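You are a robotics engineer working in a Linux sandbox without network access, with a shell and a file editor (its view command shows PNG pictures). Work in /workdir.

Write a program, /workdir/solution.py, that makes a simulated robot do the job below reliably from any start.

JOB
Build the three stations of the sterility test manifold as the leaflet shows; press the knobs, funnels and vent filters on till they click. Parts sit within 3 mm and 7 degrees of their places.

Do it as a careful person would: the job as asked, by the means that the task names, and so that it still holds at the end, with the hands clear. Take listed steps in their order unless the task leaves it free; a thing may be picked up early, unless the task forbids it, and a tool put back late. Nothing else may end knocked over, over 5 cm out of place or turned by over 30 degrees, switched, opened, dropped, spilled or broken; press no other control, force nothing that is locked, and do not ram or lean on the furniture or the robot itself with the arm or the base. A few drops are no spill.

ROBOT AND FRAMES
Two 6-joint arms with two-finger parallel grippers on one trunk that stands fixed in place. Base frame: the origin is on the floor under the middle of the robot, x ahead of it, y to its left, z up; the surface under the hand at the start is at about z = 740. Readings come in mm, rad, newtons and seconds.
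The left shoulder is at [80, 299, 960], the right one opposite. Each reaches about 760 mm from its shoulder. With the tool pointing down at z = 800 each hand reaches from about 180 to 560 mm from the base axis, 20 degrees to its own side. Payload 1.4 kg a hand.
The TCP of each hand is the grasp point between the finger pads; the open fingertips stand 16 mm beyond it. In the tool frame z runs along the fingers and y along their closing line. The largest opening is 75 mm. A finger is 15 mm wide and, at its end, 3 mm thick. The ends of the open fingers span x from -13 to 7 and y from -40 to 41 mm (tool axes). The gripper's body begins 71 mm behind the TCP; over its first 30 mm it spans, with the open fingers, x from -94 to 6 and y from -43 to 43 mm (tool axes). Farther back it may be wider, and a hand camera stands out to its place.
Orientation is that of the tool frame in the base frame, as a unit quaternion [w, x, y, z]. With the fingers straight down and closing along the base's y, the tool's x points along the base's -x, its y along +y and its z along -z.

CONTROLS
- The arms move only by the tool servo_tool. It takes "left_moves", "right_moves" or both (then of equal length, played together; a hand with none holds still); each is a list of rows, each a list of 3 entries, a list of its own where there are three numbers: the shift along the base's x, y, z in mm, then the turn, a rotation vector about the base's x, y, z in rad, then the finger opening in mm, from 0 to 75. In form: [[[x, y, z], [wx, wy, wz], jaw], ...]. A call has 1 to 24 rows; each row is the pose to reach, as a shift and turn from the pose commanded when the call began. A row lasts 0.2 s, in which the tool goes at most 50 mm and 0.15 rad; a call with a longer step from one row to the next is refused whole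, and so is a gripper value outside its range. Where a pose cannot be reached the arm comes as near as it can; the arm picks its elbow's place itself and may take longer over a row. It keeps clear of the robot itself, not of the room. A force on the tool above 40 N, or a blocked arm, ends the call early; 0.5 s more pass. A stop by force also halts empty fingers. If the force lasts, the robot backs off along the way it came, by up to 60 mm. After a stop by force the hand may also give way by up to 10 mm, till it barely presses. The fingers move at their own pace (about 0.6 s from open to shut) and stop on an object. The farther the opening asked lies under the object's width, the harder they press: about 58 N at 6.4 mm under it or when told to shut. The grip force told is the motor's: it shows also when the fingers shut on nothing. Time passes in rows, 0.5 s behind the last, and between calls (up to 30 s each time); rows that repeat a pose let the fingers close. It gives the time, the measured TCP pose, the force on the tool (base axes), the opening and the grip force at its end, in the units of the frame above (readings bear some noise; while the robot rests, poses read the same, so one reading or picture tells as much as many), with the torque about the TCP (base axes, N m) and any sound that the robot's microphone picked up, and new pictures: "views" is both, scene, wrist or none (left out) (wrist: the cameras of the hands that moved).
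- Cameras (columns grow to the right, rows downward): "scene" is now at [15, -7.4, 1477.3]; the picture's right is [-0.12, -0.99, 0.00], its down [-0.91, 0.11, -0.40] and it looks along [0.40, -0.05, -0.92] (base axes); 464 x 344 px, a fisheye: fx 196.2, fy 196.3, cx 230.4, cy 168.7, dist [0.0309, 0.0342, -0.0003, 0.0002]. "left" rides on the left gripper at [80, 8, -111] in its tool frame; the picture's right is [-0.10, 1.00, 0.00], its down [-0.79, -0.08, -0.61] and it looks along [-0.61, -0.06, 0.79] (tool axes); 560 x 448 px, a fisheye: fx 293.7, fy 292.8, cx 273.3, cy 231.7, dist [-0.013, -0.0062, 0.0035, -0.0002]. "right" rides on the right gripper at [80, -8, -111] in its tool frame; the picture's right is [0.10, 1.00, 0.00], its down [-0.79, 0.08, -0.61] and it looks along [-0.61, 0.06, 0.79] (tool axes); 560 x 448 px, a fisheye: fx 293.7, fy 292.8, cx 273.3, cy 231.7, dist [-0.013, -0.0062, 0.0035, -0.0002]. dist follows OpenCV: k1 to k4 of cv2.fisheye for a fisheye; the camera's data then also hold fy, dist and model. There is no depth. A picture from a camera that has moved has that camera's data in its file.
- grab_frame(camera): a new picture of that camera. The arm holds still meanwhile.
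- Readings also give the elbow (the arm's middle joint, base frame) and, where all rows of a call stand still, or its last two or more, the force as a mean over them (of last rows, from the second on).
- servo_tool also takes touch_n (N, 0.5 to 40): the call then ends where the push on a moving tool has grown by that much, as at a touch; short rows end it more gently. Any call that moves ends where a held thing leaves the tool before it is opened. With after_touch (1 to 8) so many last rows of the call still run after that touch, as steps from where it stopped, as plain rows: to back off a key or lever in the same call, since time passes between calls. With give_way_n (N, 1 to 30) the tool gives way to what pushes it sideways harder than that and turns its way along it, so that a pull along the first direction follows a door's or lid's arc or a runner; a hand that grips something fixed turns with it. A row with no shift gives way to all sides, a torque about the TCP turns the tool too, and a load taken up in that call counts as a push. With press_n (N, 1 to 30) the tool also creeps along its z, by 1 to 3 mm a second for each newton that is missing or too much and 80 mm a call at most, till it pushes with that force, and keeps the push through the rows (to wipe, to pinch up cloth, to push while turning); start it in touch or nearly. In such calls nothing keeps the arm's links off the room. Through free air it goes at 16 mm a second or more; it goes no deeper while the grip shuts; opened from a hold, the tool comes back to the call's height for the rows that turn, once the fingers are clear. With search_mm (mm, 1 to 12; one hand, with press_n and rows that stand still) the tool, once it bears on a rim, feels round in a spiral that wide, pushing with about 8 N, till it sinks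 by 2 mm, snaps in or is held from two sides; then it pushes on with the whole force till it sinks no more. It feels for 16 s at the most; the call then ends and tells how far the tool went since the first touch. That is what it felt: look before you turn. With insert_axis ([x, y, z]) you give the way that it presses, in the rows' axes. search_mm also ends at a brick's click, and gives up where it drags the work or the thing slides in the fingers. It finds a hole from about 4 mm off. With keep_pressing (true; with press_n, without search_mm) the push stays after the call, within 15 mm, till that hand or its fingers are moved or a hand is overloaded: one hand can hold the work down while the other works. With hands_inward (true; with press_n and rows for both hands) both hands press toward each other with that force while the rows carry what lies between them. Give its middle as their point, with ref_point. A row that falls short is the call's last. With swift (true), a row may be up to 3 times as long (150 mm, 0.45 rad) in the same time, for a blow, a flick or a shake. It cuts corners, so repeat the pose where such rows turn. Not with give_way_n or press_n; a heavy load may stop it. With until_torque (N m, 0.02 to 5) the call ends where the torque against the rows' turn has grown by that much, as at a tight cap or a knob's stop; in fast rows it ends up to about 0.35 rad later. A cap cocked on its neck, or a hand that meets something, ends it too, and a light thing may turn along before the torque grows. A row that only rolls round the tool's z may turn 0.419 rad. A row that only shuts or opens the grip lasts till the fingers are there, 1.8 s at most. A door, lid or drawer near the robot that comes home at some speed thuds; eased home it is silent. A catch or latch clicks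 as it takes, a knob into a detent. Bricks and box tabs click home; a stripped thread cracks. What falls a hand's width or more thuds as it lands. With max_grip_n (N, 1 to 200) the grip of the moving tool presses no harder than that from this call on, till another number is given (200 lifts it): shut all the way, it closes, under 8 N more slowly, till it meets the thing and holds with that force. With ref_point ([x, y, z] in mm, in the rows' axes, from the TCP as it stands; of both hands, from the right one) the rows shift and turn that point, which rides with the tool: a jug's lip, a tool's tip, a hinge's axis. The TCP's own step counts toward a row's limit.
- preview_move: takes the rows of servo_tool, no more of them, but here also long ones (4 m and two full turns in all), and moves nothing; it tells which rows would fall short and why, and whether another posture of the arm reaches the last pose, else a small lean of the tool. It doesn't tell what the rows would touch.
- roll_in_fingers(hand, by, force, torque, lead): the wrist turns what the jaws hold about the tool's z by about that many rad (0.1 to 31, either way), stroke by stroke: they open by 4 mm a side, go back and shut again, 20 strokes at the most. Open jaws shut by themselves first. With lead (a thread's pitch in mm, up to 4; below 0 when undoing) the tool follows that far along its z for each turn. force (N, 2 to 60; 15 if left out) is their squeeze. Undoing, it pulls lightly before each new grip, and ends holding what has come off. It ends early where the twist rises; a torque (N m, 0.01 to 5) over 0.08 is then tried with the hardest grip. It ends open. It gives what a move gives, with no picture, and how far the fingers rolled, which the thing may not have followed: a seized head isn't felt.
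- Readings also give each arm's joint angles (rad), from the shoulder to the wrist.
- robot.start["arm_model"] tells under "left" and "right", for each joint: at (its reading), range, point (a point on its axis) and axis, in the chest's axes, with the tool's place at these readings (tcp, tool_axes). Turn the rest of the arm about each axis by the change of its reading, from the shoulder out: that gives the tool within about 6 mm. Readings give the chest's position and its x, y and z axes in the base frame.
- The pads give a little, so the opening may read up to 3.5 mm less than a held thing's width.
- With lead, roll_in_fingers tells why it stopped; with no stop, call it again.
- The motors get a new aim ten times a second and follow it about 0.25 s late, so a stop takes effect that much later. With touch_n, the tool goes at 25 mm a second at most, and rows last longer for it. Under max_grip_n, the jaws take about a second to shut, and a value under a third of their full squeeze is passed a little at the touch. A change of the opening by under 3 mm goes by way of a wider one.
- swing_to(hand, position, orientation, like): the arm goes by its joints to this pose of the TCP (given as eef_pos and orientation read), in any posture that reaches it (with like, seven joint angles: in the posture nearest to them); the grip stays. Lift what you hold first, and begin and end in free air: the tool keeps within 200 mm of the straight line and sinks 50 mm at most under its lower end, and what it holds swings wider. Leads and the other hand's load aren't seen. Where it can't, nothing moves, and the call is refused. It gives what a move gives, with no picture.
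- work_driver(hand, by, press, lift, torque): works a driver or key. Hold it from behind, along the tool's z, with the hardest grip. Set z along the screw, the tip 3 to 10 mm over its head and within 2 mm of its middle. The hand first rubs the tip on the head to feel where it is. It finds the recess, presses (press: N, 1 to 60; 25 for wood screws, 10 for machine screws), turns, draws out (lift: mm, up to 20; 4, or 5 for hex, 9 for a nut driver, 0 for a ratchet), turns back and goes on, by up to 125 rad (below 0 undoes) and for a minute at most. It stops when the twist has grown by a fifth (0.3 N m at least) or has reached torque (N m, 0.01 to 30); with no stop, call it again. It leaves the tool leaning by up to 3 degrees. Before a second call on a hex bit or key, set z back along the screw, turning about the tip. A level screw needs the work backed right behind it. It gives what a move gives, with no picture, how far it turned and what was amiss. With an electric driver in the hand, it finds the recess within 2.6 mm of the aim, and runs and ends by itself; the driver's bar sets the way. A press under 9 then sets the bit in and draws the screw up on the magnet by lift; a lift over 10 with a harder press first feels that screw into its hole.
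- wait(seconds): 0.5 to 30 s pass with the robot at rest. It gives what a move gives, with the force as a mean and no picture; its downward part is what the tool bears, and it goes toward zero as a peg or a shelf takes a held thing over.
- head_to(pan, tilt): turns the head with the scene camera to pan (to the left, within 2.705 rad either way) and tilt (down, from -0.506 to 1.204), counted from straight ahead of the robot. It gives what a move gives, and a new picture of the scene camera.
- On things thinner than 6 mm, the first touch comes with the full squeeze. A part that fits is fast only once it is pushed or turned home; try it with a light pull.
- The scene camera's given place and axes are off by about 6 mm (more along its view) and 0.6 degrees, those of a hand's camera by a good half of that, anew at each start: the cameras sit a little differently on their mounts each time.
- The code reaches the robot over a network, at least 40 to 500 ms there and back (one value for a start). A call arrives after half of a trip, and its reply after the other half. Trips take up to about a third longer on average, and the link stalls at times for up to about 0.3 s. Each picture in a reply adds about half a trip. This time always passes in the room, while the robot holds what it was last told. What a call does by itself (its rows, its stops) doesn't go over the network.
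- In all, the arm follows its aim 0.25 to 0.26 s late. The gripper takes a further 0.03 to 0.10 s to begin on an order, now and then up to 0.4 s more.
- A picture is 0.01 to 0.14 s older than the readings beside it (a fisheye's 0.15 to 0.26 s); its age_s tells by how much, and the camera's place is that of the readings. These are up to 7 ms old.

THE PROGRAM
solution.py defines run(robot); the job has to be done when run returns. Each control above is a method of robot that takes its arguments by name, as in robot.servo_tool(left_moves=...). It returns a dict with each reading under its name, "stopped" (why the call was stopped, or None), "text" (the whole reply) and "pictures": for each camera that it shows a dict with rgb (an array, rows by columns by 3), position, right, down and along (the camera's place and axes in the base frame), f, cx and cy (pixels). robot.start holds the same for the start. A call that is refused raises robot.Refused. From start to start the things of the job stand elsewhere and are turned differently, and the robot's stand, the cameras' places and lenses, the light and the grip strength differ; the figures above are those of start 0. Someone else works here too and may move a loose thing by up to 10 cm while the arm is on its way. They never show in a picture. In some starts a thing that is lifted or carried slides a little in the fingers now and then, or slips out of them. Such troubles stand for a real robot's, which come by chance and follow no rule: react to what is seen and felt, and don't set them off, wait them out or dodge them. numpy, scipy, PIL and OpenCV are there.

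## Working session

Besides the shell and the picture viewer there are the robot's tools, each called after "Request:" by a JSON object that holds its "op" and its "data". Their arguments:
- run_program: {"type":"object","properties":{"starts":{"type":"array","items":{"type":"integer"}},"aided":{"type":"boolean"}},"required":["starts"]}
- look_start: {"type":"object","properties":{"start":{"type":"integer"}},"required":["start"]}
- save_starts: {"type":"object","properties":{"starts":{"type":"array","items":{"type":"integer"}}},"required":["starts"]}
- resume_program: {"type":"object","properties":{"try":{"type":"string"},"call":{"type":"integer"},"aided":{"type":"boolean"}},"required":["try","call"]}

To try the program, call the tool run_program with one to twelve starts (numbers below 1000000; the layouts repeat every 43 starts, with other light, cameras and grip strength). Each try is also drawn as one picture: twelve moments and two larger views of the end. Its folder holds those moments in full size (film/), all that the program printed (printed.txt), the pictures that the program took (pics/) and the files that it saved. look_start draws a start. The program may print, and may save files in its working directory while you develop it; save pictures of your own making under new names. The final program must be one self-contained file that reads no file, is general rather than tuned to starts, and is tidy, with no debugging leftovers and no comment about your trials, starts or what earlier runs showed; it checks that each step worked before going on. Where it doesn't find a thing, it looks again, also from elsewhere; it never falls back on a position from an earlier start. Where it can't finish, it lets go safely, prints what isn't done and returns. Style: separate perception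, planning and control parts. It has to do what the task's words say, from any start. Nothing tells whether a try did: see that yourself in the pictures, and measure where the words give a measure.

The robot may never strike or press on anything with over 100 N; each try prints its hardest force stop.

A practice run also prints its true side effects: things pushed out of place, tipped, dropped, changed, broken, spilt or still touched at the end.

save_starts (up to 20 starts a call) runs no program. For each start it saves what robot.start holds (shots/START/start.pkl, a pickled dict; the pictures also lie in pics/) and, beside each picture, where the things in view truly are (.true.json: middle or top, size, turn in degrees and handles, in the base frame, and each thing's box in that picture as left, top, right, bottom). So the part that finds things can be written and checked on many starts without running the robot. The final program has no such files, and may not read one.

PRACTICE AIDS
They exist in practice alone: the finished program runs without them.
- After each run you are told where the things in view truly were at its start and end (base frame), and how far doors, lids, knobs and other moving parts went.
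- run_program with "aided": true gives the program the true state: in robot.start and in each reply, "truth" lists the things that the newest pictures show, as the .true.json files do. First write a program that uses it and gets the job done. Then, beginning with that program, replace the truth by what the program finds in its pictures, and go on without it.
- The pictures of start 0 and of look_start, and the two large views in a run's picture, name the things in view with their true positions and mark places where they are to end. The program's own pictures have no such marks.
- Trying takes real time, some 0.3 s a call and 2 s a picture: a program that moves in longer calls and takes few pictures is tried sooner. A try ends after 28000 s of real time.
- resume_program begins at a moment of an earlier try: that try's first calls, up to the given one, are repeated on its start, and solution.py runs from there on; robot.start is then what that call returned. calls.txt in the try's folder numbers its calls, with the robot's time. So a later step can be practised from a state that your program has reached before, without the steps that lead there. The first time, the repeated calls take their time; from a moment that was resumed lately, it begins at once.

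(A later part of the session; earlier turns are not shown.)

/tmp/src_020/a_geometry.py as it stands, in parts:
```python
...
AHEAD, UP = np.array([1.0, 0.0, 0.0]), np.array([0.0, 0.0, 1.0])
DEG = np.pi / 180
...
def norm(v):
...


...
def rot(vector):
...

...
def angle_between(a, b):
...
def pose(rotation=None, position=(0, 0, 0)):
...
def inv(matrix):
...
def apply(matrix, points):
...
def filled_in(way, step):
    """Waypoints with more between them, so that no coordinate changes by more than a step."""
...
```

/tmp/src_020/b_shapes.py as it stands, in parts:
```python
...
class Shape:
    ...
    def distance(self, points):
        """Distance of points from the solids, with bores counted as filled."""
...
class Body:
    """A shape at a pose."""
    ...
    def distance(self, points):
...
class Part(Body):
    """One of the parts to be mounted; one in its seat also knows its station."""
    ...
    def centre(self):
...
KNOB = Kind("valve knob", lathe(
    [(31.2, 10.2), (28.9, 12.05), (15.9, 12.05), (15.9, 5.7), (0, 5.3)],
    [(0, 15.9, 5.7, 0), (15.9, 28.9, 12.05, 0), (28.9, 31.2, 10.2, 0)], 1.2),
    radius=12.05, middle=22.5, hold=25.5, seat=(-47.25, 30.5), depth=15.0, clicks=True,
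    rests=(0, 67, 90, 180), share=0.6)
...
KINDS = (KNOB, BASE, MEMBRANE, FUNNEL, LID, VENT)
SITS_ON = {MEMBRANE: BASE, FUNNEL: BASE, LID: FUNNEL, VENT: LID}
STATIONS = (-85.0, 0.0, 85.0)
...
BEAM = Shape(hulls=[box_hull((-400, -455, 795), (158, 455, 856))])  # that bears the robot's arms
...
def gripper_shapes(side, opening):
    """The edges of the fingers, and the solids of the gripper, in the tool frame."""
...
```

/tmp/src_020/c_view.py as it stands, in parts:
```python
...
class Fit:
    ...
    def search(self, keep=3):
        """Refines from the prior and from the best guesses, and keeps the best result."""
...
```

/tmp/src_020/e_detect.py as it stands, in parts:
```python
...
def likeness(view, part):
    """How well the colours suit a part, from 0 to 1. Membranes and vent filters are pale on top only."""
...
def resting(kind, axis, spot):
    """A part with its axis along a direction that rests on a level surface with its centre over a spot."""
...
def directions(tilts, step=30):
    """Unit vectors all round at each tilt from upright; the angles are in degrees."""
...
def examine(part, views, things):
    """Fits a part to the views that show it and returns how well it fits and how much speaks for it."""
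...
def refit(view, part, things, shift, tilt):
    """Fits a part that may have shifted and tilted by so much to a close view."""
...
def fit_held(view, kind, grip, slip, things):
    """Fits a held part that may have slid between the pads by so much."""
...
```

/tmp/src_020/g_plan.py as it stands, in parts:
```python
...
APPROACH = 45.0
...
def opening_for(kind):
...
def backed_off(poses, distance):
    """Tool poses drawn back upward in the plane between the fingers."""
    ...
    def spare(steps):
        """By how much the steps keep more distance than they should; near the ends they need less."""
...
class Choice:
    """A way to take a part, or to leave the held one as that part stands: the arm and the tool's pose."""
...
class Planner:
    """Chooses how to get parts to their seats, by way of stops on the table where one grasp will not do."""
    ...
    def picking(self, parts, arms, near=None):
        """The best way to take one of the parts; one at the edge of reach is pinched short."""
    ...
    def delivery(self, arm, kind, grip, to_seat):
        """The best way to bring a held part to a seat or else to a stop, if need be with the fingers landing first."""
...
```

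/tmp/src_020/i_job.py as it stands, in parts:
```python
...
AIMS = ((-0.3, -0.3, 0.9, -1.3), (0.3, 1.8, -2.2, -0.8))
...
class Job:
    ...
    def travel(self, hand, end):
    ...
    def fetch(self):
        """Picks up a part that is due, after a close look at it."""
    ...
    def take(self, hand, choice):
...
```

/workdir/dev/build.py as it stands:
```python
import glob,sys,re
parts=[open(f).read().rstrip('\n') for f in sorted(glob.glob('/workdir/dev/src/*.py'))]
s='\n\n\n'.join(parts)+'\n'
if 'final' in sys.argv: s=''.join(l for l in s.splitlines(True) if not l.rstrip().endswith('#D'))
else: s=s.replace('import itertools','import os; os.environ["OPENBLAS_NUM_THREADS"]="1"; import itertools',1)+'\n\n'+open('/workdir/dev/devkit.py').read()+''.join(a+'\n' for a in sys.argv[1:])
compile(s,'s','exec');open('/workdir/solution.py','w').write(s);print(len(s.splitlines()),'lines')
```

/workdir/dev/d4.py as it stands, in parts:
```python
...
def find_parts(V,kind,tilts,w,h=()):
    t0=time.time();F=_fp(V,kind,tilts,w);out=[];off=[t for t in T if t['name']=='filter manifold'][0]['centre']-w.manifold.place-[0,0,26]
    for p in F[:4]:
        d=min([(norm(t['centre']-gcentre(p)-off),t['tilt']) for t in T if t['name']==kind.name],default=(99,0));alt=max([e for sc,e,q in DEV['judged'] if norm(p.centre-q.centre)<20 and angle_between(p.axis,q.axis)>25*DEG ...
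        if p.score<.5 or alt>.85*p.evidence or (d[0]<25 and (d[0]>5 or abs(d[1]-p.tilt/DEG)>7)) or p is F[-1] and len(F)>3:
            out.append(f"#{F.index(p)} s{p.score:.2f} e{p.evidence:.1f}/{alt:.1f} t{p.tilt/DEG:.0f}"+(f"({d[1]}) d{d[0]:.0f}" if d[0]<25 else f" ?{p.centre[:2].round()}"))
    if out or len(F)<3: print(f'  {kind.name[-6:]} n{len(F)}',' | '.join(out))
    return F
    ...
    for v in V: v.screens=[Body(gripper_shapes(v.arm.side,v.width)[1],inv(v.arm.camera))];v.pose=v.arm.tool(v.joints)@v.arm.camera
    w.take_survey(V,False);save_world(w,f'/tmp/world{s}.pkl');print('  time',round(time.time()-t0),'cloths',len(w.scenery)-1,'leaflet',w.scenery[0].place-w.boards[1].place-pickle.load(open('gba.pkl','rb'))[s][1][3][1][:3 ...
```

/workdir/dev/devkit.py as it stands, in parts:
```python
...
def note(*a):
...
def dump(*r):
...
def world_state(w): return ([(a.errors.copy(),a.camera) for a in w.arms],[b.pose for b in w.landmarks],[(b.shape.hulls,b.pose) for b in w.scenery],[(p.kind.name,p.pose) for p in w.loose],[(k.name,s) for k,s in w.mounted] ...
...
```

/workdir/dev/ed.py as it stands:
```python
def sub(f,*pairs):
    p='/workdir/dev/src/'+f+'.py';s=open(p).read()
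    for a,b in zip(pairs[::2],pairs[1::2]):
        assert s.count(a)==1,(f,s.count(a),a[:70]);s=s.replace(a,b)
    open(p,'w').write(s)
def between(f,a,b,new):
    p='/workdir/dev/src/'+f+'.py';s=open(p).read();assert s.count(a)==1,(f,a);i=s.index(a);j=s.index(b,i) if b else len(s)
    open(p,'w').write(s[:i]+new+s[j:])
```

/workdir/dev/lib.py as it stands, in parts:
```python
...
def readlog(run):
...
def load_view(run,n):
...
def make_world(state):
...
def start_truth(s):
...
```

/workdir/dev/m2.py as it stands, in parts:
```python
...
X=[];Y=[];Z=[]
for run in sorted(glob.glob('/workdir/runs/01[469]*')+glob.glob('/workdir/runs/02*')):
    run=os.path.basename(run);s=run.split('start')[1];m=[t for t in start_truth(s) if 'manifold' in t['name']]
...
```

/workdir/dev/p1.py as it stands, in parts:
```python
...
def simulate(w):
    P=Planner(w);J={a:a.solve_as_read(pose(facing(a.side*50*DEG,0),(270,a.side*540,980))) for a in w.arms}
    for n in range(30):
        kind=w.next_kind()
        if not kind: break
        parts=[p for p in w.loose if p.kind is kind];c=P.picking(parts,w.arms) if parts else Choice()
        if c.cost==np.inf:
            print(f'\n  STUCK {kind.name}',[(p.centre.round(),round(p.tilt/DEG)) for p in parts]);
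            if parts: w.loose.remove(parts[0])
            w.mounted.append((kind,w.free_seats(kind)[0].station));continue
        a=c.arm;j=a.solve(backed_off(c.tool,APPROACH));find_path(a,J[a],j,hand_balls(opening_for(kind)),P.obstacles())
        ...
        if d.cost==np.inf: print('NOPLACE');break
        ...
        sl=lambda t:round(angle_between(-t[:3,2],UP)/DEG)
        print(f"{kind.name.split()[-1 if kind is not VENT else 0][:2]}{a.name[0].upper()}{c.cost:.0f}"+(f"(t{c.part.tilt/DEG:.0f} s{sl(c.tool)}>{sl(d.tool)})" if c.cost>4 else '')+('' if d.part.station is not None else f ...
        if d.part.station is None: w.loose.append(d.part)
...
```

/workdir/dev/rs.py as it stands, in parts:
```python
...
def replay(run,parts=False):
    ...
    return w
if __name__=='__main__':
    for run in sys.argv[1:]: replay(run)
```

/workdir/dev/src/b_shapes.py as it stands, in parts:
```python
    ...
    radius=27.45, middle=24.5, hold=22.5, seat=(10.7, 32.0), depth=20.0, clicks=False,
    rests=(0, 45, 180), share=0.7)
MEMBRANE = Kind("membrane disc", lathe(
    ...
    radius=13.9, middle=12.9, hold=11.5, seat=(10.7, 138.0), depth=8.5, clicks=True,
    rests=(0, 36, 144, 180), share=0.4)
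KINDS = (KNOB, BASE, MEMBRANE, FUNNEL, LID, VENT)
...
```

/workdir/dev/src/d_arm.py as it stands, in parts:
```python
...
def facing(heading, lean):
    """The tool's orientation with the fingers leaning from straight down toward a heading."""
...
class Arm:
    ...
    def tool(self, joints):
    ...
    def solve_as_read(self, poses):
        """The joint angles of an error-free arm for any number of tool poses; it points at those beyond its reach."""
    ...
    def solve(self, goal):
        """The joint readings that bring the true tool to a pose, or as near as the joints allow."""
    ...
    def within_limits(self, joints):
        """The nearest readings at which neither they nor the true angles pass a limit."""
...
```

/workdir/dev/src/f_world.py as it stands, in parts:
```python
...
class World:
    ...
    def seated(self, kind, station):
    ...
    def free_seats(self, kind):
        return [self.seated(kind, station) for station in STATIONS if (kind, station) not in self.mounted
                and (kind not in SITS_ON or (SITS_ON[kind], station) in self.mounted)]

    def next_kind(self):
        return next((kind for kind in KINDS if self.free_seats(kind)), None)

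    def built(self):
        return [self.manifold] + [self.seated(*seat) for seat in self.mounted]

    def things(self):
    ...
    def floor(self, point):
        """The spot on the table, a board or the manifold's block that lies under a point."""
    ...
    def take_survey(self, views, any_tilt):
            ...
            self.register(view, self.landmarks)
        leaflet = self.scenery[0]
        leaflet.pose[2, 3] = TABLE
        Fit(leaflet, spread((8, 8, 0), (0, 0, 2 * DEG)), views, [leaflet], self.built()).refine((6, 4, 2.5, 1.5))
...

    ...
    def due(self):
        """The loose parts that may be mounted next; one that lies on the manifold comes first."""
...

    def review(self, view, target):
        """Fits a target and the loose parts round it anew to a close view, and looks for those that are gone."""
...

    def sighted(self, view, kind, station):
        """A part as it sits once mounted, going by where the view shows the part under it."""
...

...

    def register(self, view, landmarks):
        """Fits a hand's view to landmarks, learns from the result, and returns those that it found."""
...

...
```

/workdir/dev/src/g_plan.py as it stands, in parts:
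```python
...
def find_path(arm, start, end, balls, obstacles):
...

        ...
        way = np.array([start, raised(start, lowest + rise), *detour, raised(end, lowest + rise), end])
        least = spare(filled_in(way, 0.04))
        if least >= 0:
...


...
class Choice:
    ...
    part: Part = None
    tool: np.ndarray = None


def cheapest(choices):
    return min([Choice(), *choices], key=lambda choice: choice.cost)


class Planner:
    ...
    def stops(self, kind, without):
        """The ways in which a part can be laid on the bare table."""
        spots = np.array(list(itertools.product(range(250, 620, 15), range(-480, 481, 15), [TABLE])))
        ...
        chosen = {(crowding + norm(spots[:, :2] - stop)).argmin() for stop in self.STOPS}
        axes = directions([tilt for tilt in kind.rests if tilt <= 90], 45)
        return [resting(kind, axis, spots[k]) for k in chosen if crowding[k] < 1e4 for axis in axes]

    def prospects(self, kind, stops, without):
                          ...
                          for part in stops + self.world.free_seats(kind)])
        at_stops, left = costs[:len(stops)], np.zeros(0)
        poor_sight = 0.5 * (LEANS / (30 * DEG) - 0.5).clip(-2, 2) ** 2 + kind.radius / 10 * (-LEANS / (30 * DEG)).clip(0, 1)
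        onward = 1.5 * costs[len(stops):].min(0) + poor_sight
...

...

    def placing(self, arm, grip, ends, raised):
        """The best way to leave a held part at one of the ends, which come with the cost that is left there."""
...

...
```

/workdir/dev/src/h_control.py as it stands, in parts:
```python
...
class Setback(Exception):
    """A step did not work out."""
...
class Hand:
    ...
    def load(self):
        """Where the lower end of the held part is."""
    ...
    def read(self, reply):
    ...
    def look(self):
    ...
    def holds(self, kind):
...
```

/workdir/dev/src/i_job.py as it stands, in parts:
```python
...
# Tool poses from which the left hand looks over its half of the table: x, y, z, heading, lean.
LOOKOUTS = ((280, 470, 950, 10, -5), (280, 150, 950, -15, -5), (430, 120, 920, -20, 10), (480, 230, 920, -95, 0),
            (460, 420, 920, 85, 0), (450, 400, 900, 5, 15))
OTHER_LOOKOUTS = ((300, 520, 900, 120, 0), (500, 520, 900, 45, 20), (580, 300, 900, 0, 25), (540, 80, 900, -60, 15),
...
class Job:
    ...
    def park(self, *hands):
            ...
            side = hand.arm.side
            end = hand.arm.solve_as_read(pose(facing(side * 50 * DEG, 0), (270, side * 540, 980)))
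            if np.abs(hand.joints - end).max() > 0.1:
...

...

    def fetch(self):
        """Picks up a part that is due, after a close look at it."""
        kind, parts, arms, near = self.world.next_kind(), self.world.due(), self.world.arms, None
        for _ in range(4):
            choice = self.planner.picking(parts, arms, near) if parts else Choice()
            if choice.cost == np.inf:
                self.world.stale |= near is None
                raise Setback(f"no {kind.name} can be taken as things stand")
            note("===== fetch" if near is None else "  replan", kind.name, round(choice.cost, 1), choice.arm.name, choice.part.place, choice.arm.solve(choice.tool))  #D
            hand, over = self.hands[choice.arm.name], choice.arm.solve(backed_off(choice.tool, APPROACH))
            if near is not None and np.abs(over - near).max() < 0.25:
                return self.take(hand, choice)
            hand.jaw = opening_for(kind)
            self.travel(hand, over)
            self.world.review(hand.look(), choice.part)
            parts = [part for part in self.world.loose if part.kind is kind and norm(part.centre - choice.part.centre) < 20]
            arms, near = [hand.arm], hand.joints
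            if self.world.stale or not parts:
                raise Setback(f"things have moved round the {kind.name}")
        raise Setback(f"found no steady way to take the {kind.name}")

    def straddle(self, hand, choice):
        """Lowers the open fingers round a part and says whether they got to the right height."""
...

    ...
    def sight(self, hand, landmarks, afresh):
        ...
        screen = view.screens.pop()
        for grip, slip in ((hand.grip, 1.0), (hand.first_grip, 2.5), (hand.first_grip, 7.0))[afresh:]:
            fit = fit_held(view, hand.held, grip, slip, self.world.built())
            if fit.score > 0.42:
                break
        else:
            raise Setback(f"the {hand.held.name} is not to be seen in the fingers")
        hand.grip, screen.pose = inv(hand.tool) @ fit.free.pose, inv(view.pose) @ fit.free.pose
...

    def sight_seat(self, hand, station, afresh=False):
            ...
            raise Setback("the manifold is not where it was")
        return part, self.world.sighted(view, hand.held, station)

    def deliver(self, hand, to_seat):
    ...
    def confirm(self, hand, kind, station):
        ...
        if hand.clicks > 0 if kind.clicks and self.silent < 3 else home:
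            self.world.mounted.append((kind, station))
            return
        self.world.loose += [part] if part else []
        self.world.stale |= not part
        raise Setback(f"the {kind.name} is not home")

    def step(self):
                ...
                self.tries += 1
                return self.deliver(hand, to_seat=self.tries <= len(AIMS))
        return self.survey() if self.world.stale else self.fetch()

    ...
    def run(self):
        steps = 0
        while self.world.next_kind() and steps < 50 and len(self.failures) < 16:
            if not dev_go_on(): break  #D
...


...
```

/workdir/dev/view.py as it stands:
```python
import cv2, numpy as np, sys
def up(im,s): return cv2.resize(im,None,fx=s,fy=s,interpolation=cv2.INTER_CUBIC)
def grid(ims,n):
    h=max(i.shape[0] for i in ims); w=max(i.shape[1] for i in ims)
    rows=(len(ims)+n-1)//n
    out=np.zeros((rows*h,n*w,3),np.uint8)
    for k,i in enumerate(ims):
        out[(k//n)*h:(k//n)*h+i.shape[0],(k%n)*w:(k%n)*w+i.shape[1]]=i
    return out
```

```bash
cd /workdir/dev && cat > /tmp/x.py <<'EOF'
from ed import *
sub('g_plan','least = spare(filled_in(way, 0.04))','least = spare(arm.within_limits(filled_in(way, 0.04)))')
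sub('i_job','(480, 230, 920, -95, 0)','(470, 230, 915, -95, 0)','(460, 420, 920, 85, 0)','(450, 420, 915, 85, 0)',
'end = hand.arm.solve_as_read(pose(facing(side * 50 * DEG, 0), (270, side * 540, 980)))','end = hand.arm.solve_as_read(pose(facing(side * 50 * DEG, 5 * DEG), (275, side * 545, 980)))')
EOF
python3 - < /tmp/x.py; grep -n "SETBACK\|=====\|found filter base" ../runs/020_start9/dbg.txt | cut -c1-170 | head -30; ls ../runs/020_start9 ../runs/020_start9/film; cat ../runs/020_start9/printed.txt | head
```

```text
40:[30 76s] found filter base ['[383. 202. 771.] t1 s0.59 e9.8', '[322. 337. 770.] t2 s0.58 e9.0', '[612. 269. 763.] t1 s0.56 e7.7']
46:[30 76s] ===== fetch valve knob 0.9 left [409.94 301.65 746.69] [-0.    0.53  1.96  0.47  1.53  0.01]
55:[41 125s] ===== deliver 0.4 -85.0 [380.32  98.64 770.5 ] [0.57 0.59 1.74 0.65 1.54 0.03] slant 8
71:[56 147s] ===== fetch valve knob 1.0 right [233.33 139.1  740.5 ] [ 1.19  0.88  1.37  0.66  1.56 -0.2 ]
77:[60 161s] SETBACK things have moved round the valve knob
78:[60 161s] ===== fetch valve knob 1.6 left [246.74 334.71 740.87] [-0.23  0.08  2.65  0.29  1.64  0.75]
85:[72 189s] ===== deliver 0.5 0.0 [388.67  13.63 770.5 ] [0.72 0.82 1.34 0.84 1.54 0.04] slant 7
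101:[88 216s] ===== fetch valve knob 9.2 left [260.16  73.64 750.29] [ 0.85  0.46  2.18  0.42  1.48 -0.28]
112:[98 244s] ===== deliver 10.1 None [429.65 465.35 745.25] [-0.24  1.03  1.29  1.05  1.87 -0.96] slant 23
116:[108 269s] ===== fetch valve knob 3.8 left [429.65 465.35 745.25] [-0.85  0.84  1.83  0.51  0.91  1.52]
124:[119 297s] ===== deliver 5.0 85.0 [397.75 -70.93 770.5 ] [ 0.84  0.59  2.08 -0.46  1.54  0.03] slant 53
139:[135 329s] ===== fetch filter base 0.5 left [383.32 200.32 745.13] [ 0.3   0.45  2.13  0.29  1.49 -0.1 ]
147:[145 346s] ===== deliver 0.3 -85.0 [438.02 104.46 772.  ] [ 0.48  0.66  1.63  0.58  1.51 -0.06] slant 15
162:[160 368s] ===== fetch filter base 0.7 left [322.81 336.92 745.62] [-0.14  0.22  2.46  0.22  1.69  0.7 ]
169:[170 387s] ===== deliver 0.3 0.0 [446.64  19.35 772.  ] [ 0.63  0.86  1.28  0.73  1.52 -0.05] slant 15
184:[186 414s] ===== fetch filter base 1.5 left [612.36 269.45 738.74] [ 0.01  1.04  1.11  0.55  1.23 -0.61]
192:[196 431s] ===== deliver 0.7 85.0 [454.87 -65.04 772.  ] [0.76 0.86 1.32 0.41 1.56 0.07] slant 30
194:[198 435s] SETBACK the left arm stopped: stopped in row 10 (left hand): the held thing left the tool; the commanded pose is now the measured one
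195:[198 435s] SETBACK the filter base has slipped out
234:[232 518s] found filter base ['[676. 359. 751.] t178 s0.61 e5.9']
239:[232 518s] SETBACK no filter base can be taken as things stand
279:[261 614s] found filter base ['[675. 358. 753.] t178 s0.63 e5.2']
344:[287 693s] found filter base ['[676. 359. 752.] t179 s0.65 e7.2']
349:[287 693s] SETBACK no filter base can be taken as things stand
387:[316 799s] found filter base ['[675. 359. 752.] t179 s0.60 e5.7']
450:[342 878s] found filter base ['[674. 359. 753.] t179 s0.61 e7.0']
455:[342 878s] SETBACK no filter base can be taken as things stand
495:[371 984s] found filter base ['[674. 358. 752.] t178 s0.63 e5.6']
556:[397 1063s] found filter base ['[675. 358. 752.] t179 s0.64 e7.3']
561:[397 1063s] SETBACK no filter base can be taken as things stand
../runs/020_start9:
calls.txt
dbg.txt
film
film.png
log.pkl
pics
printed.txt
solution.py

../runs/020_start9/film:
00_0s.png
01_49s.png
02_129s.png
03_205s.png
04_343s.png
05_503s.png
06_770s.png
07_915s.png
08_1100s.png
09_1355s.png
10_1657s.png
11_1846s.png
things have moved round the valve knob
the left arm stopped: stopped in row 10 (left hand): the held thing left the tool; the commanded pose is now the measured one
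the filter base has slipped out
no filter base can be taken as things stand
no filter base can be taken as things stand
no filter base can be taken as things stand
no filter base can be taken as things stand
no filter base can be taken as things stand
no filter base can be taken as things stand
no filter base can be taken as things stand
```

```bash
cd /workdir/runs && grep -l "left the tool\|slipped out" */dbg.txt; grep -h "left the tool\|slipped out\|turned in" */dbg.txt | cut -c1-160; ls -d 0[12]* | tr '\n' ' '
```

```text
020_start9/dbg.txt
[193 362s] SETBACK the valve knob has turned in the fingers
[44 125s] SETBACK the valve knob has turned in the fingers
[197 434s]    EXTRA {'stopped in row 10 (left hand)': 'the held thing left the tool; the commanded pose is now the measured one'}
[198 435s] SETBACK the left arm stopped: stopped in row 10 (left hand): the held thing left the tool; the commanded pose is now the measured one
[198 435s] SETBACK the filter base has slipped out
010_start1 010_start12 010_start15 010_start16 010_start17 010_start18 010_start20 010_start23 010_start27 010_start4 010_start6 010_start8 011_start0 011_start12 011_start16 011_start4 012_start0 012_start12 012_start16 012_start4 013_start17 014_start12 014_start16 014_start17 014_start4 015_start1 015_start15 015_start21 015_start22 015_start3 015_start6 015_start7 015_start8 016_start1 016_start15 016_start21 016_start22 016_start3 016_start6 016_start7 016_start8 017_start3 018_start3 019_start15 019_start18 019_start20 019_start23 019_start3 019_start6 020_start10 020_start11 020_start13 020_start14 020_start19 020_start2 020_start5 020_start9 
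```

```bash
cd /workdir/dev && cat > p3.py <<'EOF'
# can the planner recover a dropped part?  p3.py kind tilt n
exec(open('lib.py').read())
def trial(s,kind,tilt,seed):
    rng=np.random.default_rng(seed);w,_=make_world(pickle.load(open(f'/tmp/world{s}.pkl','rb')))
    k=KINDS.index(kind);w.mounted=[(q,st) for q in KINDS[:k] for st in STATIONS]+[(kind,st) for st in rng.permutation(STATIONS)[:2]]
    w.loose=[p for p in w.loose if KINDS.index(p.kind)>k]
    while True:
        spot=w.floor(np.array([rng.uniform(220,700),rng.uniform(-450,450),0]));p=resting(kind,rot(rng.uniform(0,6.3)*UP)@rot([0,tilt*DEG,0])@UP,spot)
        pts=apply(p.pose,p.shape.points)
        if min(b.distance(pts).min() for b in w.things())>-0.1 and min(b.distance(p.centre) for b in w.things())>3: break
    w.loose.append(p);P=Planner(w);txt=f'{p.centre[:2].round()}'
    for n in range(6):
        c=P.picking([p],w.arms)
        if c.cost==np.inf: return False,txt+' stuck'
        grip=inv(c.tool)@p.pose;w.loose.remove(p);d=P.delivery(c.arm,kind,grip,True)
        if d.cost==np.inf: return False,txt+' noplace'
        if d.part.station is not None: return True,txt+f' {c.cost:.0f}'
        p=d.part;w.loose.append(p);txt+=f' {c.cost:.0f}>t{p.tilt/DEG:.0f}'
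    return False,txt+' loop'
if __name__=='__main__':
  N=int(sys.argv[1])
  for a in sys.argv[2:]:
    kind,tilt=a.split(':');kind=globals()[kind];t0=time.time()
    R=[trial([3,6,15,8,1,4,12,16][i%8],kind,int(tilt),i) for i in range(N)]
    print(a,sum(r[0] for r in R),'/',N,f'{(time.time()-t0)/N:.0f}s','|'.join(r[1] for r in R if not r[0] or os.environ.get('ALL')),flush=True)
EOF
python3 p3.py 8 KNOB:180 KNOB:67 KNOB:90 BASE:45 BASE:180 MEMBRANE:180 MEMBRANE:90 > /tmp/o1 2>&1 &
python3 p3.py 8 FUNNEL:90 FUNNEL:180 LID:90 LID:156 VENT:36 VENT:144 VENT:180 > /tmp/o2 2>&1; wait; cat /tmp/o1 /tmp/o2
```

```text
KNOB:180 6 / 8 22s [481. 392.] stuck|[508. 206.] stuck
KNOB:67 8 / 8 7s 
KNOB:90 6 / 8 7s [481. 392.] stuck|[508. 206.] stuck
BASE:45 8 / 8 1s 
BASE:180 0 / 8 3s [481. 392.] stuck|[289. 404.] stuck|[508. 206.] stuck|[502. 214.] stuck|[465. 429.] stuck|[608.  14.] stuck|[ 385. -118.] stuck|[603. -29.] stuck
MEMBRANE:180 8 / 8 11s 
MEMBRANE:90 8 / 8 6s 
FUNNEL:90 8 / 8 6s 
FUNNEL:180 8 / 8 11s 
LID:90 8 / 8 6s 
LID:156 8 / 8 12s 
VENT:36 8 / 8 1s 
VENT:144 0 / 8 3s [481. 392.] stuck|[289. 404.] stuck|[363. 283.] stuck|[334. 271.] stuck|[465. 429.] stuck|[608.  14.] stuck|[ 385. -118.] stuck|[ 639. -445.] stuck
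VENT:180 0 / 8 3s [ 240. -435.] stuck|[289. 404.] stuck|[363. 283.] stuck|[334. 271.] stuck|[465. 429.] stuck|[608.  14.] stuck|[ 385. -118.] stuck|[ 592. -247.] stuck
```

```bash
cd /workdir/dev && cat > /tmp/x.py <<'EOF'
from ed import *
sub('b_shapes','rests=(0, 45, 180)','rests=(0, 45, 90, 180)','rests=(0, 36, 144, 180)','rests=(0, 36, 90, 144, 180)')
sub('g_plan','''        """The ways in which a part can be laid on the bare table."""''','''        """The ways in which a part can be laid on the bare table; one that is only put aside stays upright."""''',
'''axes = directions([tilt for tilt in kind.rests if tilt <= 90], 45)''','''axes = directions(kind.rests if kind is self.world.next_kind() else (0,), 45)''',
'''        at_stops, left = costs[:len(stops)], np.zeros(0)
''','''        at_stops, left = costs[:len(stops)], np.zeros(len(stops))
        if kind is not self.world.next_kind():
            return at_stops.min(0, initial=np.inf), left
''')
sub('f_world','''        return [self.seated(kind, station) for station in STATIONS if (kind, station) not in self.mounted
                and (kind not in SITS_ON or (SITS_ON[kind], station) in self.mounted)]

    def next_kind(self):
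        return next((kind for kind in KINDS if self.free_seats(kind)), None)
''','''        """The seats that are open to a kind, once all that the leaflet puts before it is mounted."""
        return [self.seated(kind, station) for station in STATIONS
                if kind is self.next_kind() and (kind, station) not in self.mounted]

    def next_kind(self):
        return next((kind for kind, station in itertools.product(KINDS, STATIONS) if (kind, station) not in self.mounted), None)
''',
'''    def review(self, view, target):''','''    def in_the_way(self):
        """The other loose parts that stand close to one that is due, the tall and near ones first."""
        def room(part):
            return min((part.distance(due.centre + 60 * UP) for due in self.due()), default=np.inf)

        return sorted((part for part in self.loose if part.kind is not self.next_kind() and room(part) < 80), key=room)

    def review(self, view, target):''')
sub('g_plan','''    def placing(self, arm, grip, ends, raised):''','''    def next_pick(self):
        """The best way to take a part that is due or, if there is none, a part that is in the way."""
        groups = [self.world.due()] + [[part] for part in self.world.in_the_way()]
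        choices = (self.picking(parts, self.world.arms) for parts in groups if parts)
        return next((choice for choice in choices if choice.cost < np.inf), Choice())

    def placing(self, arm, grip, ends, raised):''')
between('i_job','    def fetch(self):','    def straddle','''    def fetch(self):
        """Picks up the next part, after a close look at it."""
        choice = self.planner.next_pick()
        if choice.cost == np.inf:
            self.world.stale = True
            raise Setback(f"no {self.world.next_kind().name} can be taken as things stand")
        hand, kind = self.hands[choice.arm.name], choice.part.kind
        note("===== fetch", kind.name, round(choice.cost, 1), choice.arm.name, choice.part.place, choice.arm.solve(choice.tool))  #D
        for _ in range(3):
            hand.jaw = opening_for(kind)
            self.travel(hand, choice.over)
            self.world.review(hand.look(), choice.part)
            parts = [part for part in self.world.loose if part.kind is kind and norm(part.centre - choice.part.centre) < 20]
            choice = self.planner.picking(parts, [hand.arm], hand.joints) if parts else Choice()
            if self.world.stale or choice.cost == np.inf:
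                raise Setback(f"things have moved round the {kind.name}")
            note("  replan", kind.name, round(choice.cost, 1), choice.arm.name, choice.part.place, choice.arm.solve(choice.tool))  #D
            if np.abs(choice.over - hand.joints).max() < 0.25:
                return self.take(hand, choice)
        raise Setback(f"found no steady way to take the {kind.name}")

''')
sub('g_plan','''    tool: np.ndarray = None
''','''    tool: np.ndarray = None

    @property
    def over(self):
        """The joint angles from which the hand comes down."""
        return self.arm.solve(backed_off(self.tool, APPROACH))
''')
s=open('p3.py').read()
s=s.replace("for n in range(6):\n        c=P.picking([p],w.arms)","for n in range(9):\n        c=P.next_pick();p=c.part").replace("P.delivery(c.arm,kind,grip,True)","P.delivery(c.arm,p.kind,grip,True)").replace("txt+=f' {c.cost:.0f}>t","txt+=f' {p.kind.name[-3:]*(p.kind is not kind)}{c.cost:.0f}>t")
open('p3.py','w').write(s)
EOF
python3 - < /tmp/x.py; grep -n "free_seats" src/*.py | cut -c1-160
ALL=1 python3 p3.py 8 KNOB:180  KNOB:90 > /tmp/o1 2>&1 &
ALL=1 python3 p3.py 8 BASE:180 VENT:144 VENT:180 > /tmp/o2 2>&1; wait; cat /tmp/o1 /tmp/o2
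```

```text
src/e_detect.py:96:    spots += [seat.place + height * UP for seat in world.free_seats(kind) for height in (0, kind.depth)]
src/f_world.py:23:    def free_seats(self, kind):
src/g_plan.py:211:                          for part in stops + self.world.free_seats(kind)])
src/g_plan.py:259:        direct = self.placing(arm, grip, [(seat, 0) for seat in self.world.free_seats(kind) if to_seat], 5)
Still running in the background as job /tmp/bash_jobs.1000/f5fdabfd1328 (pid 7347).
```

```bash
sleep 120; cat /tmp/o1 /tmp/o2
```

```text
KNOB:180 8 / 8 32s [481. 392.] 29>t180 23>t90 10>t67 4|[289. 404.] 24>t90 10>t67 4|[508. 206.] 30>t180 23>t90 10>t67 5|[265. -60.] 20>t90 10>t67 4|[465. 429.] 24>t90 10>t67 4|[608.  14.] 24>t90 9|[ 385. -118.] 23>t90 9>t67 4|[ 639. -445.] 28>t90 10>t67 4
KNOB:90 8 / 8 12s [481. 392.] ase0>t0 10>t67 4|[289. 404.] 9|[508. 206.] ase1>t0 11>t67 5|[265. -60.] 10>t67 4|[465. 429.] 10>t67 4|[608.  14.] 11|[ 385. -118.] 10|[603. -29.] 12
BASE:180 8 / 8 25s [481. 392.] 16>t90 6>t45 1|[289. 404.] 17>t90 7>t45 2|[508. 206.] 17>t90 6>t45 1|[502. 214.] 19>t90 8>t45 3|[465. 429.] 17>t90 7>t45 1|[608.  14.] 19>t90 6>t45 1|[ 385. -118.] 17>t90 6>t45 1|[603. -29.] 18>t90 6>t45 1
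VENT:144 8 / 8 32s [481. 392.] 17>t90 10>t36 3|[289. 404.] 17>t90 10>t36 3|[363. 283.] 17>t90 10|[334. 271.] 17>t90 9|[465. 429.] 19>t90 10>t36 3|[608.  14.] 18>t90 9|[ 385. -118.] 17>t90 9|[ 639. -445.] 27>t144 17>t90 10>t36 3
```

```bash
cd /workdir/dev && cat /tmp/o2 | tail -1; cat > au.py <<'EOF'
# audit scores of present and absent parts in mid-job surveys
exec(open('lib.py').read())
import collections
S=collections.defaultdict(list)
for run in sorted(glob.glob('/workdir/runs/01[4-9]*')+glob.glob('/workdir/runs/02*')):
    run=os.path.basename(run);L=readlog(run);views=None;seen=set()
    for r in L:
        if r[0]=='call' and r[2]=='head_to': views=[]
        if r[0]=='view' and views is not None: views.append(r)
        if r[0]=='world' and views is not None:
            V,views=views,None
            if len(V)<10 or len(r[2])<5 or not r[2][4] or len(r[2][4]) in seen: continue
            seen.add(len(r[2][4]));w,arms=make_world(r[2]);vs=[]
            w.covariance*=0.05
            for q in V:
                v=load_view(run,q[1]);a=arms[q[2]];v.arm,v.joints,v.pose=a,q[3],a.tool(q[3])@a.camera
                v.screens=[Body(BEAM,inv(v.pose)),Body(gripper_shapes(a.side,q[4])[1],inv(a.camera))];w.register(v,[w.manifold]);vs.append(v)
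            B=w.built()
            for kind,st in itertools.product(KINDS,STATIONS):
                k=KINDS.index(kind);there=(kind,st) in w.mounted
                if there and 0<k<5 and (KINDS[k+1],st) in w.mounted: continue
                if not there and k>1 and (KINDS[k-1],st) not in w.mounted: continue
                p=w.seated(kind,st);c=p.centre;sc,ev=examine(p,vs,[b for b,m in zip(B,[None,*w.mounted]) if m!=(kind,st)]+w.loose)
                S[kind.name,there].append((round(float(sc),2),round(float(norm(p.centre-c)))))
for k in sorted(S): v=sorted(S[k]);print(k,len(v),v[:6] if k[1] else v[-6:],'maxmove',max(x[1] for x in v))
EOF
time python3 au.py
```

```text
VENT:180 8 / 8 32s [ 240. -435.] 25>t144 17>t90 9|[289. 404.] 23>t90 10>t36 3|[363. 283.] 22>t90 10>t36 3|[334. 271.] 22>t90 10|[465. 429.] 23>t90 10>t36 3|[608.  14.] 24>t144 16>t90 9|[ 385. -118.] 22>t90 9|[ 592. -247.] 25>t144 16>t90 9
('filter base', False) 17 [(0.0, 9), (0.0, 10), (0.0, 10), (0.0, 11), (0.0, 14), (0.56, 1)] maxmove 14
('filter base', True) 7 [(0.52, 1), (0.57, 1), (0.59, 1), (0.6, 1), (0.62, 0), (0.62, 1)] maxmove 1
('filter funnel', False) 3 [(0.22, 4), (0.22, 5), (0.23, 9)] maxmove 9
('filter funnel', True) 5 [(0.51, 0), (0.58, 1), (0.61, 1), (0.64, 0), (0.68, 0)] maxmove 1
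('funnel lid', False) 5 [(0.28, 4), (0.42, 8), (0.44, 9), (0.49, 7), (0.53, 9)] maxmove 9
('funnel lid', True) 4 [(0.48, 3), (0.53, 3), (0.63, 1), (0.68, 1)] maxmove 3
('membrane disc', False) 7 [(0.0, 9), (0.0, 10), (0.0, 11), (0.0, 11), (0.0, 12), (0.0, 12)] maxmove 12
('membrane disc', True) 3 [(0.56, 1), (0.57, 1), (0.62, 1)] maxmove 1
('valve knob', False) 6 [(0.02, 5), (0.03, 1), (0.05, 1), (0.08, 1), (0.1, 6), (0.12, 5)] maxmove 6
('valve knob', True) 30 [(0.61, 0), (0.61, 0), (0.61, 0), (0.61, 0), (0.62, 1), (0.63, 0)] maxmove 1
('vent filter', False) 4 [(0.0, 4), (0.0, 5), (0.0, 5), (0.0, 5)] maxmove 5
real	0m27.564s
user	0m26.655s
sys	0m0.240s
```

```bash
cd /workdir/dev && python3 - <<'EOF'
import glob,re,collections,numpy as np
S=collections.defaultdict(list);H=collections.defaultdict(list)
for f in glob.glob('../runs/019*/dbg.txt')+glob.glob('../runs/02*/dbg.txt'):
    L=open(f).read().splitlines();k=0
    for a,b in zip(L,L[1:]):
        if '===== deliver' in a: k=0
        if 'held pic' in a and 'refit' in b:
            m=re.search(r'refit (.*) pic \d+ score (\S+) like (\S+) n (\d+)',b);S[m[1],min(k,1)].append((float(m[2]),float(m[3]),int(m[4])));k+=1
        if '===== fetch' in a: kind=' '.join(a.split()[4:6])
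        if 'held pic' in a: H[kind].append(float(a.split('score')[1].split()[0]))
for k,v in sorted(S.items()): print(k,len(v),sorted(v)[:5],np.percentile([x[1] for x in v],[0,10,50]))
for k,v in H.items(): print(k,len(v),sorted(v)[:8],np.median(v))
EOF
```

```text
('filter base', 0) 78 [(0.41, 1.0, 191), (0.46, 1.0, 154), (0.54, 1.0, 146), (0.54, 1.0, 175), (0.54, 1.0, 182)] [0.5 1.  1. ]
('filter base', 1) 170 [(0.49, 1.0, 132), (0.52, 1.0, 110), (0.52, 1.0, 114), (0.52, 1.0, 115), (0.54, 0.71, 136)] [0. 1. 1.]
('filter funnel', 0) 39 [(0.0, 0.0, 0), (0.54, 1.0, 311), (0.55, 1.0, 270), (0.55, 1.0, 300), (0.57, 1.0, 277)] [0. 1. 1.]
('filter funnel', 1) 85 [(0.0, 0.0, 0), (0.0, 0.0, 0), (0.49, 1.0, 241), (0.5, 1.0, 246), (0.51, 1.0, 203)] [0. 1. 1.]
('funnel lid', 0) 39 [(0.51, 1.0, 60), (0.54, 1.0, 108), (0.55, 1.0, 75), (0.55, 1.0, 243), (0.55, 1.0, 244)] [1. 1. 1.]
('funnel lid', 1) 96 [(0.44, 1.0, 176), (0.49, 1.0, 213), (0.49, 1.0, 230), (0.51, 1.0, 218), (0.52, 1.0, 171)] [1. 1. 1.]
valve knob 134 [0.5, 0.5, 0.51, 0.51, 0.51, 0.51, 0.52, 0.52] 0.57
filter base 154 [0.48, 0.48, 0.49, 0.49, 0.49, 0.49, 0.5, 0.5] 0.57
membrane disc 121 [0.58, 0.59, 0.6, 0.6, 0.6, 0.61, 0.61, 0.61] 0.66
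filter funnel 128 [0.43, 0.45, 0.46, 0.48, 0.48, 0.48, 0.49, 0.5] 0.555
funnel lid 127 [0.41, 0.41, 0.43, 0.45, 0.45, 0.47, 0.47, 0.47] 0.53
vent filter 135 [0.42, 0.43, 0.44, 0.44, 0.46, 0.46, 0.46, 0.47] 0.58
```

```bash
cd /workdir/dev && cat > /tmp/x.py <<'EOF'
from ed import *
between('f_world','    def sighted(self','    def register(self','''    def sighted(self, view, kind, station, taken=False):
        """A part as it sits once mounted, going by where the view shows the part under it."""
        seat = self.seated(kind, station)
        if kind in SITS_ON:
            under = (SITS_ON[kind], station)
            support = self.seated(*under)
            fit = refit(view, support, self.built(without=under) + [seat] * taken, (1.2, 1.2, 0.6), 0.6 * DEG)
            seat.pose = support.pose @ inv(fit.prior) @ seat.pose
            self.stale |= fit.count > 80 and fit.score < 0.3
        return seat

    def inspect(self, view, kind, station, slack):
        """The part that a view shows at a seat, if any, and whether it sits home to within a slack."""
        self.register(view, [self.manifold])
        seat = self.sighted(view, kind, station, taken=True)
        part = Part(kind, seat.pose)
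        if refit(view, part, self.built(), 2, 3 * DEG).score * likeness(view, part) < 0.38:
            return None, False
        off, tilt = part.centre - seat.centre, angle_between(part.axis, seat.axis)
        return part, norm(off[:2]) < slack and off[2] + kind.radius * tilt < slack and tilt < 6 * DEG

    def audit(self, views):
        """Strikes off the mounted parts that are no longer in their seats, from the top of each stack down."""
        for kind, station in self.mounted[::-1]:
            if kind is KNOB or not any((later, station) in self.mounted for later in KINDS[KINDS.index(kind) + 1:]):
                part = self.seated(kind, station)
                score, evidence = examine(part, views, self.built(without=(kind, station)))
                note("  audit", kind.name, station, round(score, 2), part.centre - self.seated(kind, station).centre)  #D
                if evidence and (score < 0.33 or norm(part.centre - self.seated(kind, station).centre) > 6):
                    self.mounted.remove((kind, station))

''')
sub('f_world','''    def built(self):
        return [self.manifold] + [self.seated(*seat) for seat in self.mounted]
''','''    def built(self, without=None):
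        return [self.manifold] + [self.seated(*seat) for seat in self.mounted if seat != without]
''','''        leaflet = self.scenery[0]
''','''        self.audit(views)
        leaflet = self.scenery[0]
''')
sub('i_job','''        for grip, slip in ((hand.grip, 1.0), (hand.first_grip, 2.5), (hand.first_grip, 7.0))[afresh:]:
            fit = fit_held(view, hand.held, grip, slip, self.world.built())
            if fit.score > 0.42:
                break
        else:
            raise''','''        fits = []
        for grip, slip in ((hand.grip, 1.0), (hand.first_grip, 2.5), (hand.first_grip, 7.0))[afresh:]:
            if all(fit.score < 0.44 for fit in fits):
                fits.append(fit_held(view, hand.held, grip, slip, self.world.built()))
        fit = max(fits, key=lambda each: each.score - 0.015 * fits.index(each))
        if fit.score < 0.37 or not hand.holds(hand.held):
            raise''',
'''        return part, self.world.sighted(view, hand.held, station)
''','''        seat = self.world.sighted(view, hand.held, station)
        if self.world.stale:
            raise Setback(f"the part that bears the {hand.held.name} is not to be seen")
        return part, seat
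''',
'''            self.world.mounted.append((kind, station))
            return
''','''            self.world.mounted.append((kind, station))
            self.world.stale |= not self.world.next_kind()  # for a last look over the whole
            return
''',
'to_seat=self.tries <= len(AIMS))','to_seat=self.tries <= len(AIMS) and not self.world.stale)',
'while self.world.next_kind() and steps < 50','while (self.world.next_kind() or self.world.stale) and steps < 50')
EOF
python3 - < /tmp/x.py; python3 build.py "DEV['limit']=2200" && python3 smoke.py 019_start18 85 && python3 p1.py 3 6 15 8 1 4 > /tmp/o1 & cd /workdir/dev; sleep 3; python3 p1.py 12 16 17 18 20 23 27 21 22 > /tmp/o2; wait; cat /tmp/o1 /tmp/o2
```

```text
1859 lines
undefined {'setback'}
unused {'__len__', 'json', '__getattr__', 'truth_part', 'DEV_COUNT', '_'}
odd attrs {'product', 'head_to', 'f_code', 'grab_frame', 'co_name', 'environ', 'flush', '_getframe', 'process_time', 'wait', 'servo_tool'}
replayed 70
start 3: knL1 knL4 knR8(t1 s39>37) baL0 baL1 baL6(t1 s8>7)STOP[280. -60.]t0 baR1 diL3 diR7(t2 s13>15) diL9(t0 s22>23) fuR0 fuL0 fuR0 liR2 liR2 liR2 veR2 veR2 veR6(t3 s18>15) 20 s
start 6: knL1 knL4 knL5(t1 s24>22) baL0 baL1 baL2 diR2 diL3 diL3 fuR0 fuR1 fuR9(t0 s15>15) liR2 liR2 liR2 veR2 veR5(t4 s19>15) veR10(t2 s28>30) 17 s
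start 15: knL1 knL2 knL5(t3 s17>15) baL0 baL1 baL9(t46 s25>23)STOP[295. 435.]t45 baL1 diR2 diL2 diL3 fuR0 fuR0 fuR0 liR2 liR2 liR12(t1 s26>25) veR2 veR2 veR7(t5 s25>22) 30 s
start 8: knL1 knL1 knL1 baL0 baL0 baR3 diL2 diL2 diL3 fuR0 fuR3 fuR5(t0 s15>15) liR2 liR2 liR9(t1 s23>22) veR2 veR2 veR5(t34 s15>23) 9 s
start 1: knR1 knR2 knL6(t3 s42>45) baL1 baL1 baL3 diL3 diR3 diL4 fuR0 fuR1 fuR2 liR2 liR2 liR4 veR2 veR3 veR4 7 s
start 4: knR1 knL1 knL4(t44 s29>15) baL0 baR1 baL1 diL2 diL3 diL4(t2 s23>22) fuR1 fuR1 fuR2 liR2 liR2 liL2 veR2 veR3 veR13(t35 s41>39)STOP[265.  -0.]t36 veR3 24 s
start 12: knL1 knL1 knR22(t179 s52>38)STOP[ 340. -465.]t90 knR9(t90 s22>1)STOP[ 295. -195.]t67 knR4 baL1 baL1 baL2 diL2 diL3 diL6(t2 s35>38) fuR1 fuR2 fuR4 liR2 liR2 liR4(t1 s36>38) veR2 veL2 veR3 37 s
start 16: knL1 knR1 knR2 baL1 baL1 baL7(t45 s24>23)STOP[340.  90.]t45 baL1 diL2 diL2 diL4(t3 s27>30) fuR0 fuR1 fuR1 liR2 liR2 liR3 veR2 veR3 veR7(t34 s12>23) 21 s
start 17: knL1 knL1 knL2 baL1 baL1 
  STUCK filter base [(array([773., 445., 766.]), 3)]
diL3 diR3 diL16(t2 s48>50) fuL1 fuR2 fuL4 liR4 liR6(t0 s45>45) liR7(t0 s15>15)STOP[415.  30.]t0 liL2 veL3 veR4(t5 s33>38) veR8(t5 s49>45) 31 s
start 18: knR1 knL1 knL2 baL1 baR1 baL4 diR2 diL3 diL4(t1 s29>30) fuR0 fuR1 fuR1 liR2 liR2 liR3 veR3 veR3 veR4(t7 s37>30) 7 s
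start 20: knR1 knR1 knL1 baL1 baL2 baL6(t3 s43>45) diR3 diL3 diL4 fuR0 fuR1 fuR1 liR2 liR2 liR3 veR3 veR3 veR8(t31 s6>30) 15 s
start 23: knL1 knL1 knL5(t3 s23>22) baL1 baL1 baL4 diL2 diL2 diL2 fuR0 fuR1 fuR9(t0 s15>15) liR2 liR2 liL3 veR3 veR3 veL7(t1 s23>22) 9 s
start 27: knL1 knL1 knL2 baL1 baL1 baL5(t1 s44>45) diL2 diL2 diL3 fuR1 fuR1 fuR4 liR2 liR3 liR7(t5 s12>7)STOP[295. -15.]t0 liL2 veR2 veR3 veL6(t9 s43>37) 20 s
start 21: knL1 knL1 knL2 baL0 baL1 baL2 diL2 diL3 [NOPATH -1][NOPATH -1]diL16(t2 s50>53) fuL0 fuR1 fuR3 liR3 liL3 liR4 veL2 veL3 veL5(t6 s35>30) 12 s
start 22: knL1 knL5(t3 s42>45) knL9(t4 s49>53) baL1 baR1 baL2 diL3 diL4 diL5(t2 s36>38) fuR3 fuR3 fuR5(t12 s33>45) liL3 liR3 liL4(t8 s39>37) veR3 veR5(t4 s39>37) veR9(t4 s4>0)STOP[ 340. -195.]t0 veL3 28 s
```

```bash
cd /workdir/dev && cat > mkw.py <<'EOF'
exec(open('rs.py').read().split("if __name__")[0])
for run in sys.argv[1:]:
    w=replay(run,True);pickle.dump(world_state(w),open(f'/tmp/world{run.split("start")[1]}.pkl','wb'))
EOF
python3 mkw.py 014_start17 016_start21 020_start13 > /tmp/o1 2>&1 & python3 mkw.py 016_start22 019_start15 019_start3; wait; cat /tmp/o1; python3 p1.py 17 21 13 > /tmp/o1 & python3 p1.py 22 15 3; wait; cat /tmp/o1; python3 - <<'EOF'
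exec(open('lib.py').read())
print([(t['name'],t['centre']) for t in start_truth(17) if 'base' in t['name']][:4])
EOF
```

```text
016_start22 matches 0 off [-0.51  0.7 ] [array([ 2.2, -2.2, -1.8]), array([-0.2, -2.7,  3.9])] 18
019_start15 matches 0 off [-3.13 -0.68] [array([-1.4,  0.6,  1.2]), array([ 0.8, -1.8, -2. ])] 18
019_start3 matches 0 off [1.17 0.19] [array([-1.2, -1.6, -1.7]), array([-1.1,  1.4, -0.7])] 18
014_start17 matches 0 off [1.2  0.89] [array([ 1.2,  1.6, -3.2]), array([-1.6, -0.6,  0.2])] 18
016_start21 matches 0 off [-0.25  0.79] [array([-0.2, -1.2, -1.6]), array([-4.8, -0.6, -0. ])] 18
020_start13 matches 0 off [0.52 0.9 ] [array([ 1.8,  0.4, -2.4]), array([ 9.7, -2.3, -1.4])] 18
start 22: knL1 knL5(t3 s43>45) knL9(t4 s49>53) baL1 baR1 baL2 diL3 diL4 diL6(t2 s36>38) fuR3 fuR4 fuR5(t12 s33>45) liL3 liR3 liL4(t8 s39>37) veR4 veR5(t4 s41>37) veR9(t4 s4>0)STOP[355. -75.]t0 veL3 28 s
start 15: knL1 knL1 knL5(t2 s17>15) baL0 baL1 baL9(t46 s31>30)STOP[295. 435.]t45 baL1 diR2 diL2 diL3 fuR0 fuR0 fuR0 liR2 liR2 liR13(t1 s26>25) veR2 veR2 veR7(t3 s25>22) 27 s
start 3: knL1 knL4 knL7(t4 s23>22) baL0 baL1 baL6(t1 s7>8)STOP[280. -60.]t0 baR1 diL3 diL8(t2 s13>15) diL11(t0 s30>30) fuR0 fuL0 fuR0 liR2 liR2 liR2 veR2 veR2 veR6(t3 s18>15) 21 s
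start 17: knL1 knL1 knL2 baL1 baL1 baL24(t1 s58>57) diL3 diR3 diL15(t3 s47>50) fuL1 fuR2 fuL4 liR4 liR6(t0 s45>45) liR7(t1 s16>15)STOP[400.  45.]t0 liL2 veL3 veR4(t5 s33>38) veR8(t5 s49>45) 30 s
start 21: knL1 knL1 knL2 baL0 baL1 baL2 diL2 diL3 [NOPATH -0][NOPATH -2]diL16(t2 s50>53) fuL0 fuR1 fuR3 liR3 liL3 liR4 veL2 veL3 veL5(t6 s34>30) 13 s
start 13: knL1 knL1 knL1 baL0 baL1 baL6(t0 s15>15) diL2 diL2 diL2 fuR0 fuR0 fuR2 liR2 liR3 liL9(t1 s46>45) veL2 veR3 veL3 9 s
[('filter base', [411.0, 529.0, 758.0]), ('filter base', [772.0, 439.0, 758.0]), ('filter base', [422.0, 128.0, 758.0]), ('filter base', [411.0, 529.0, 758.0])]
```

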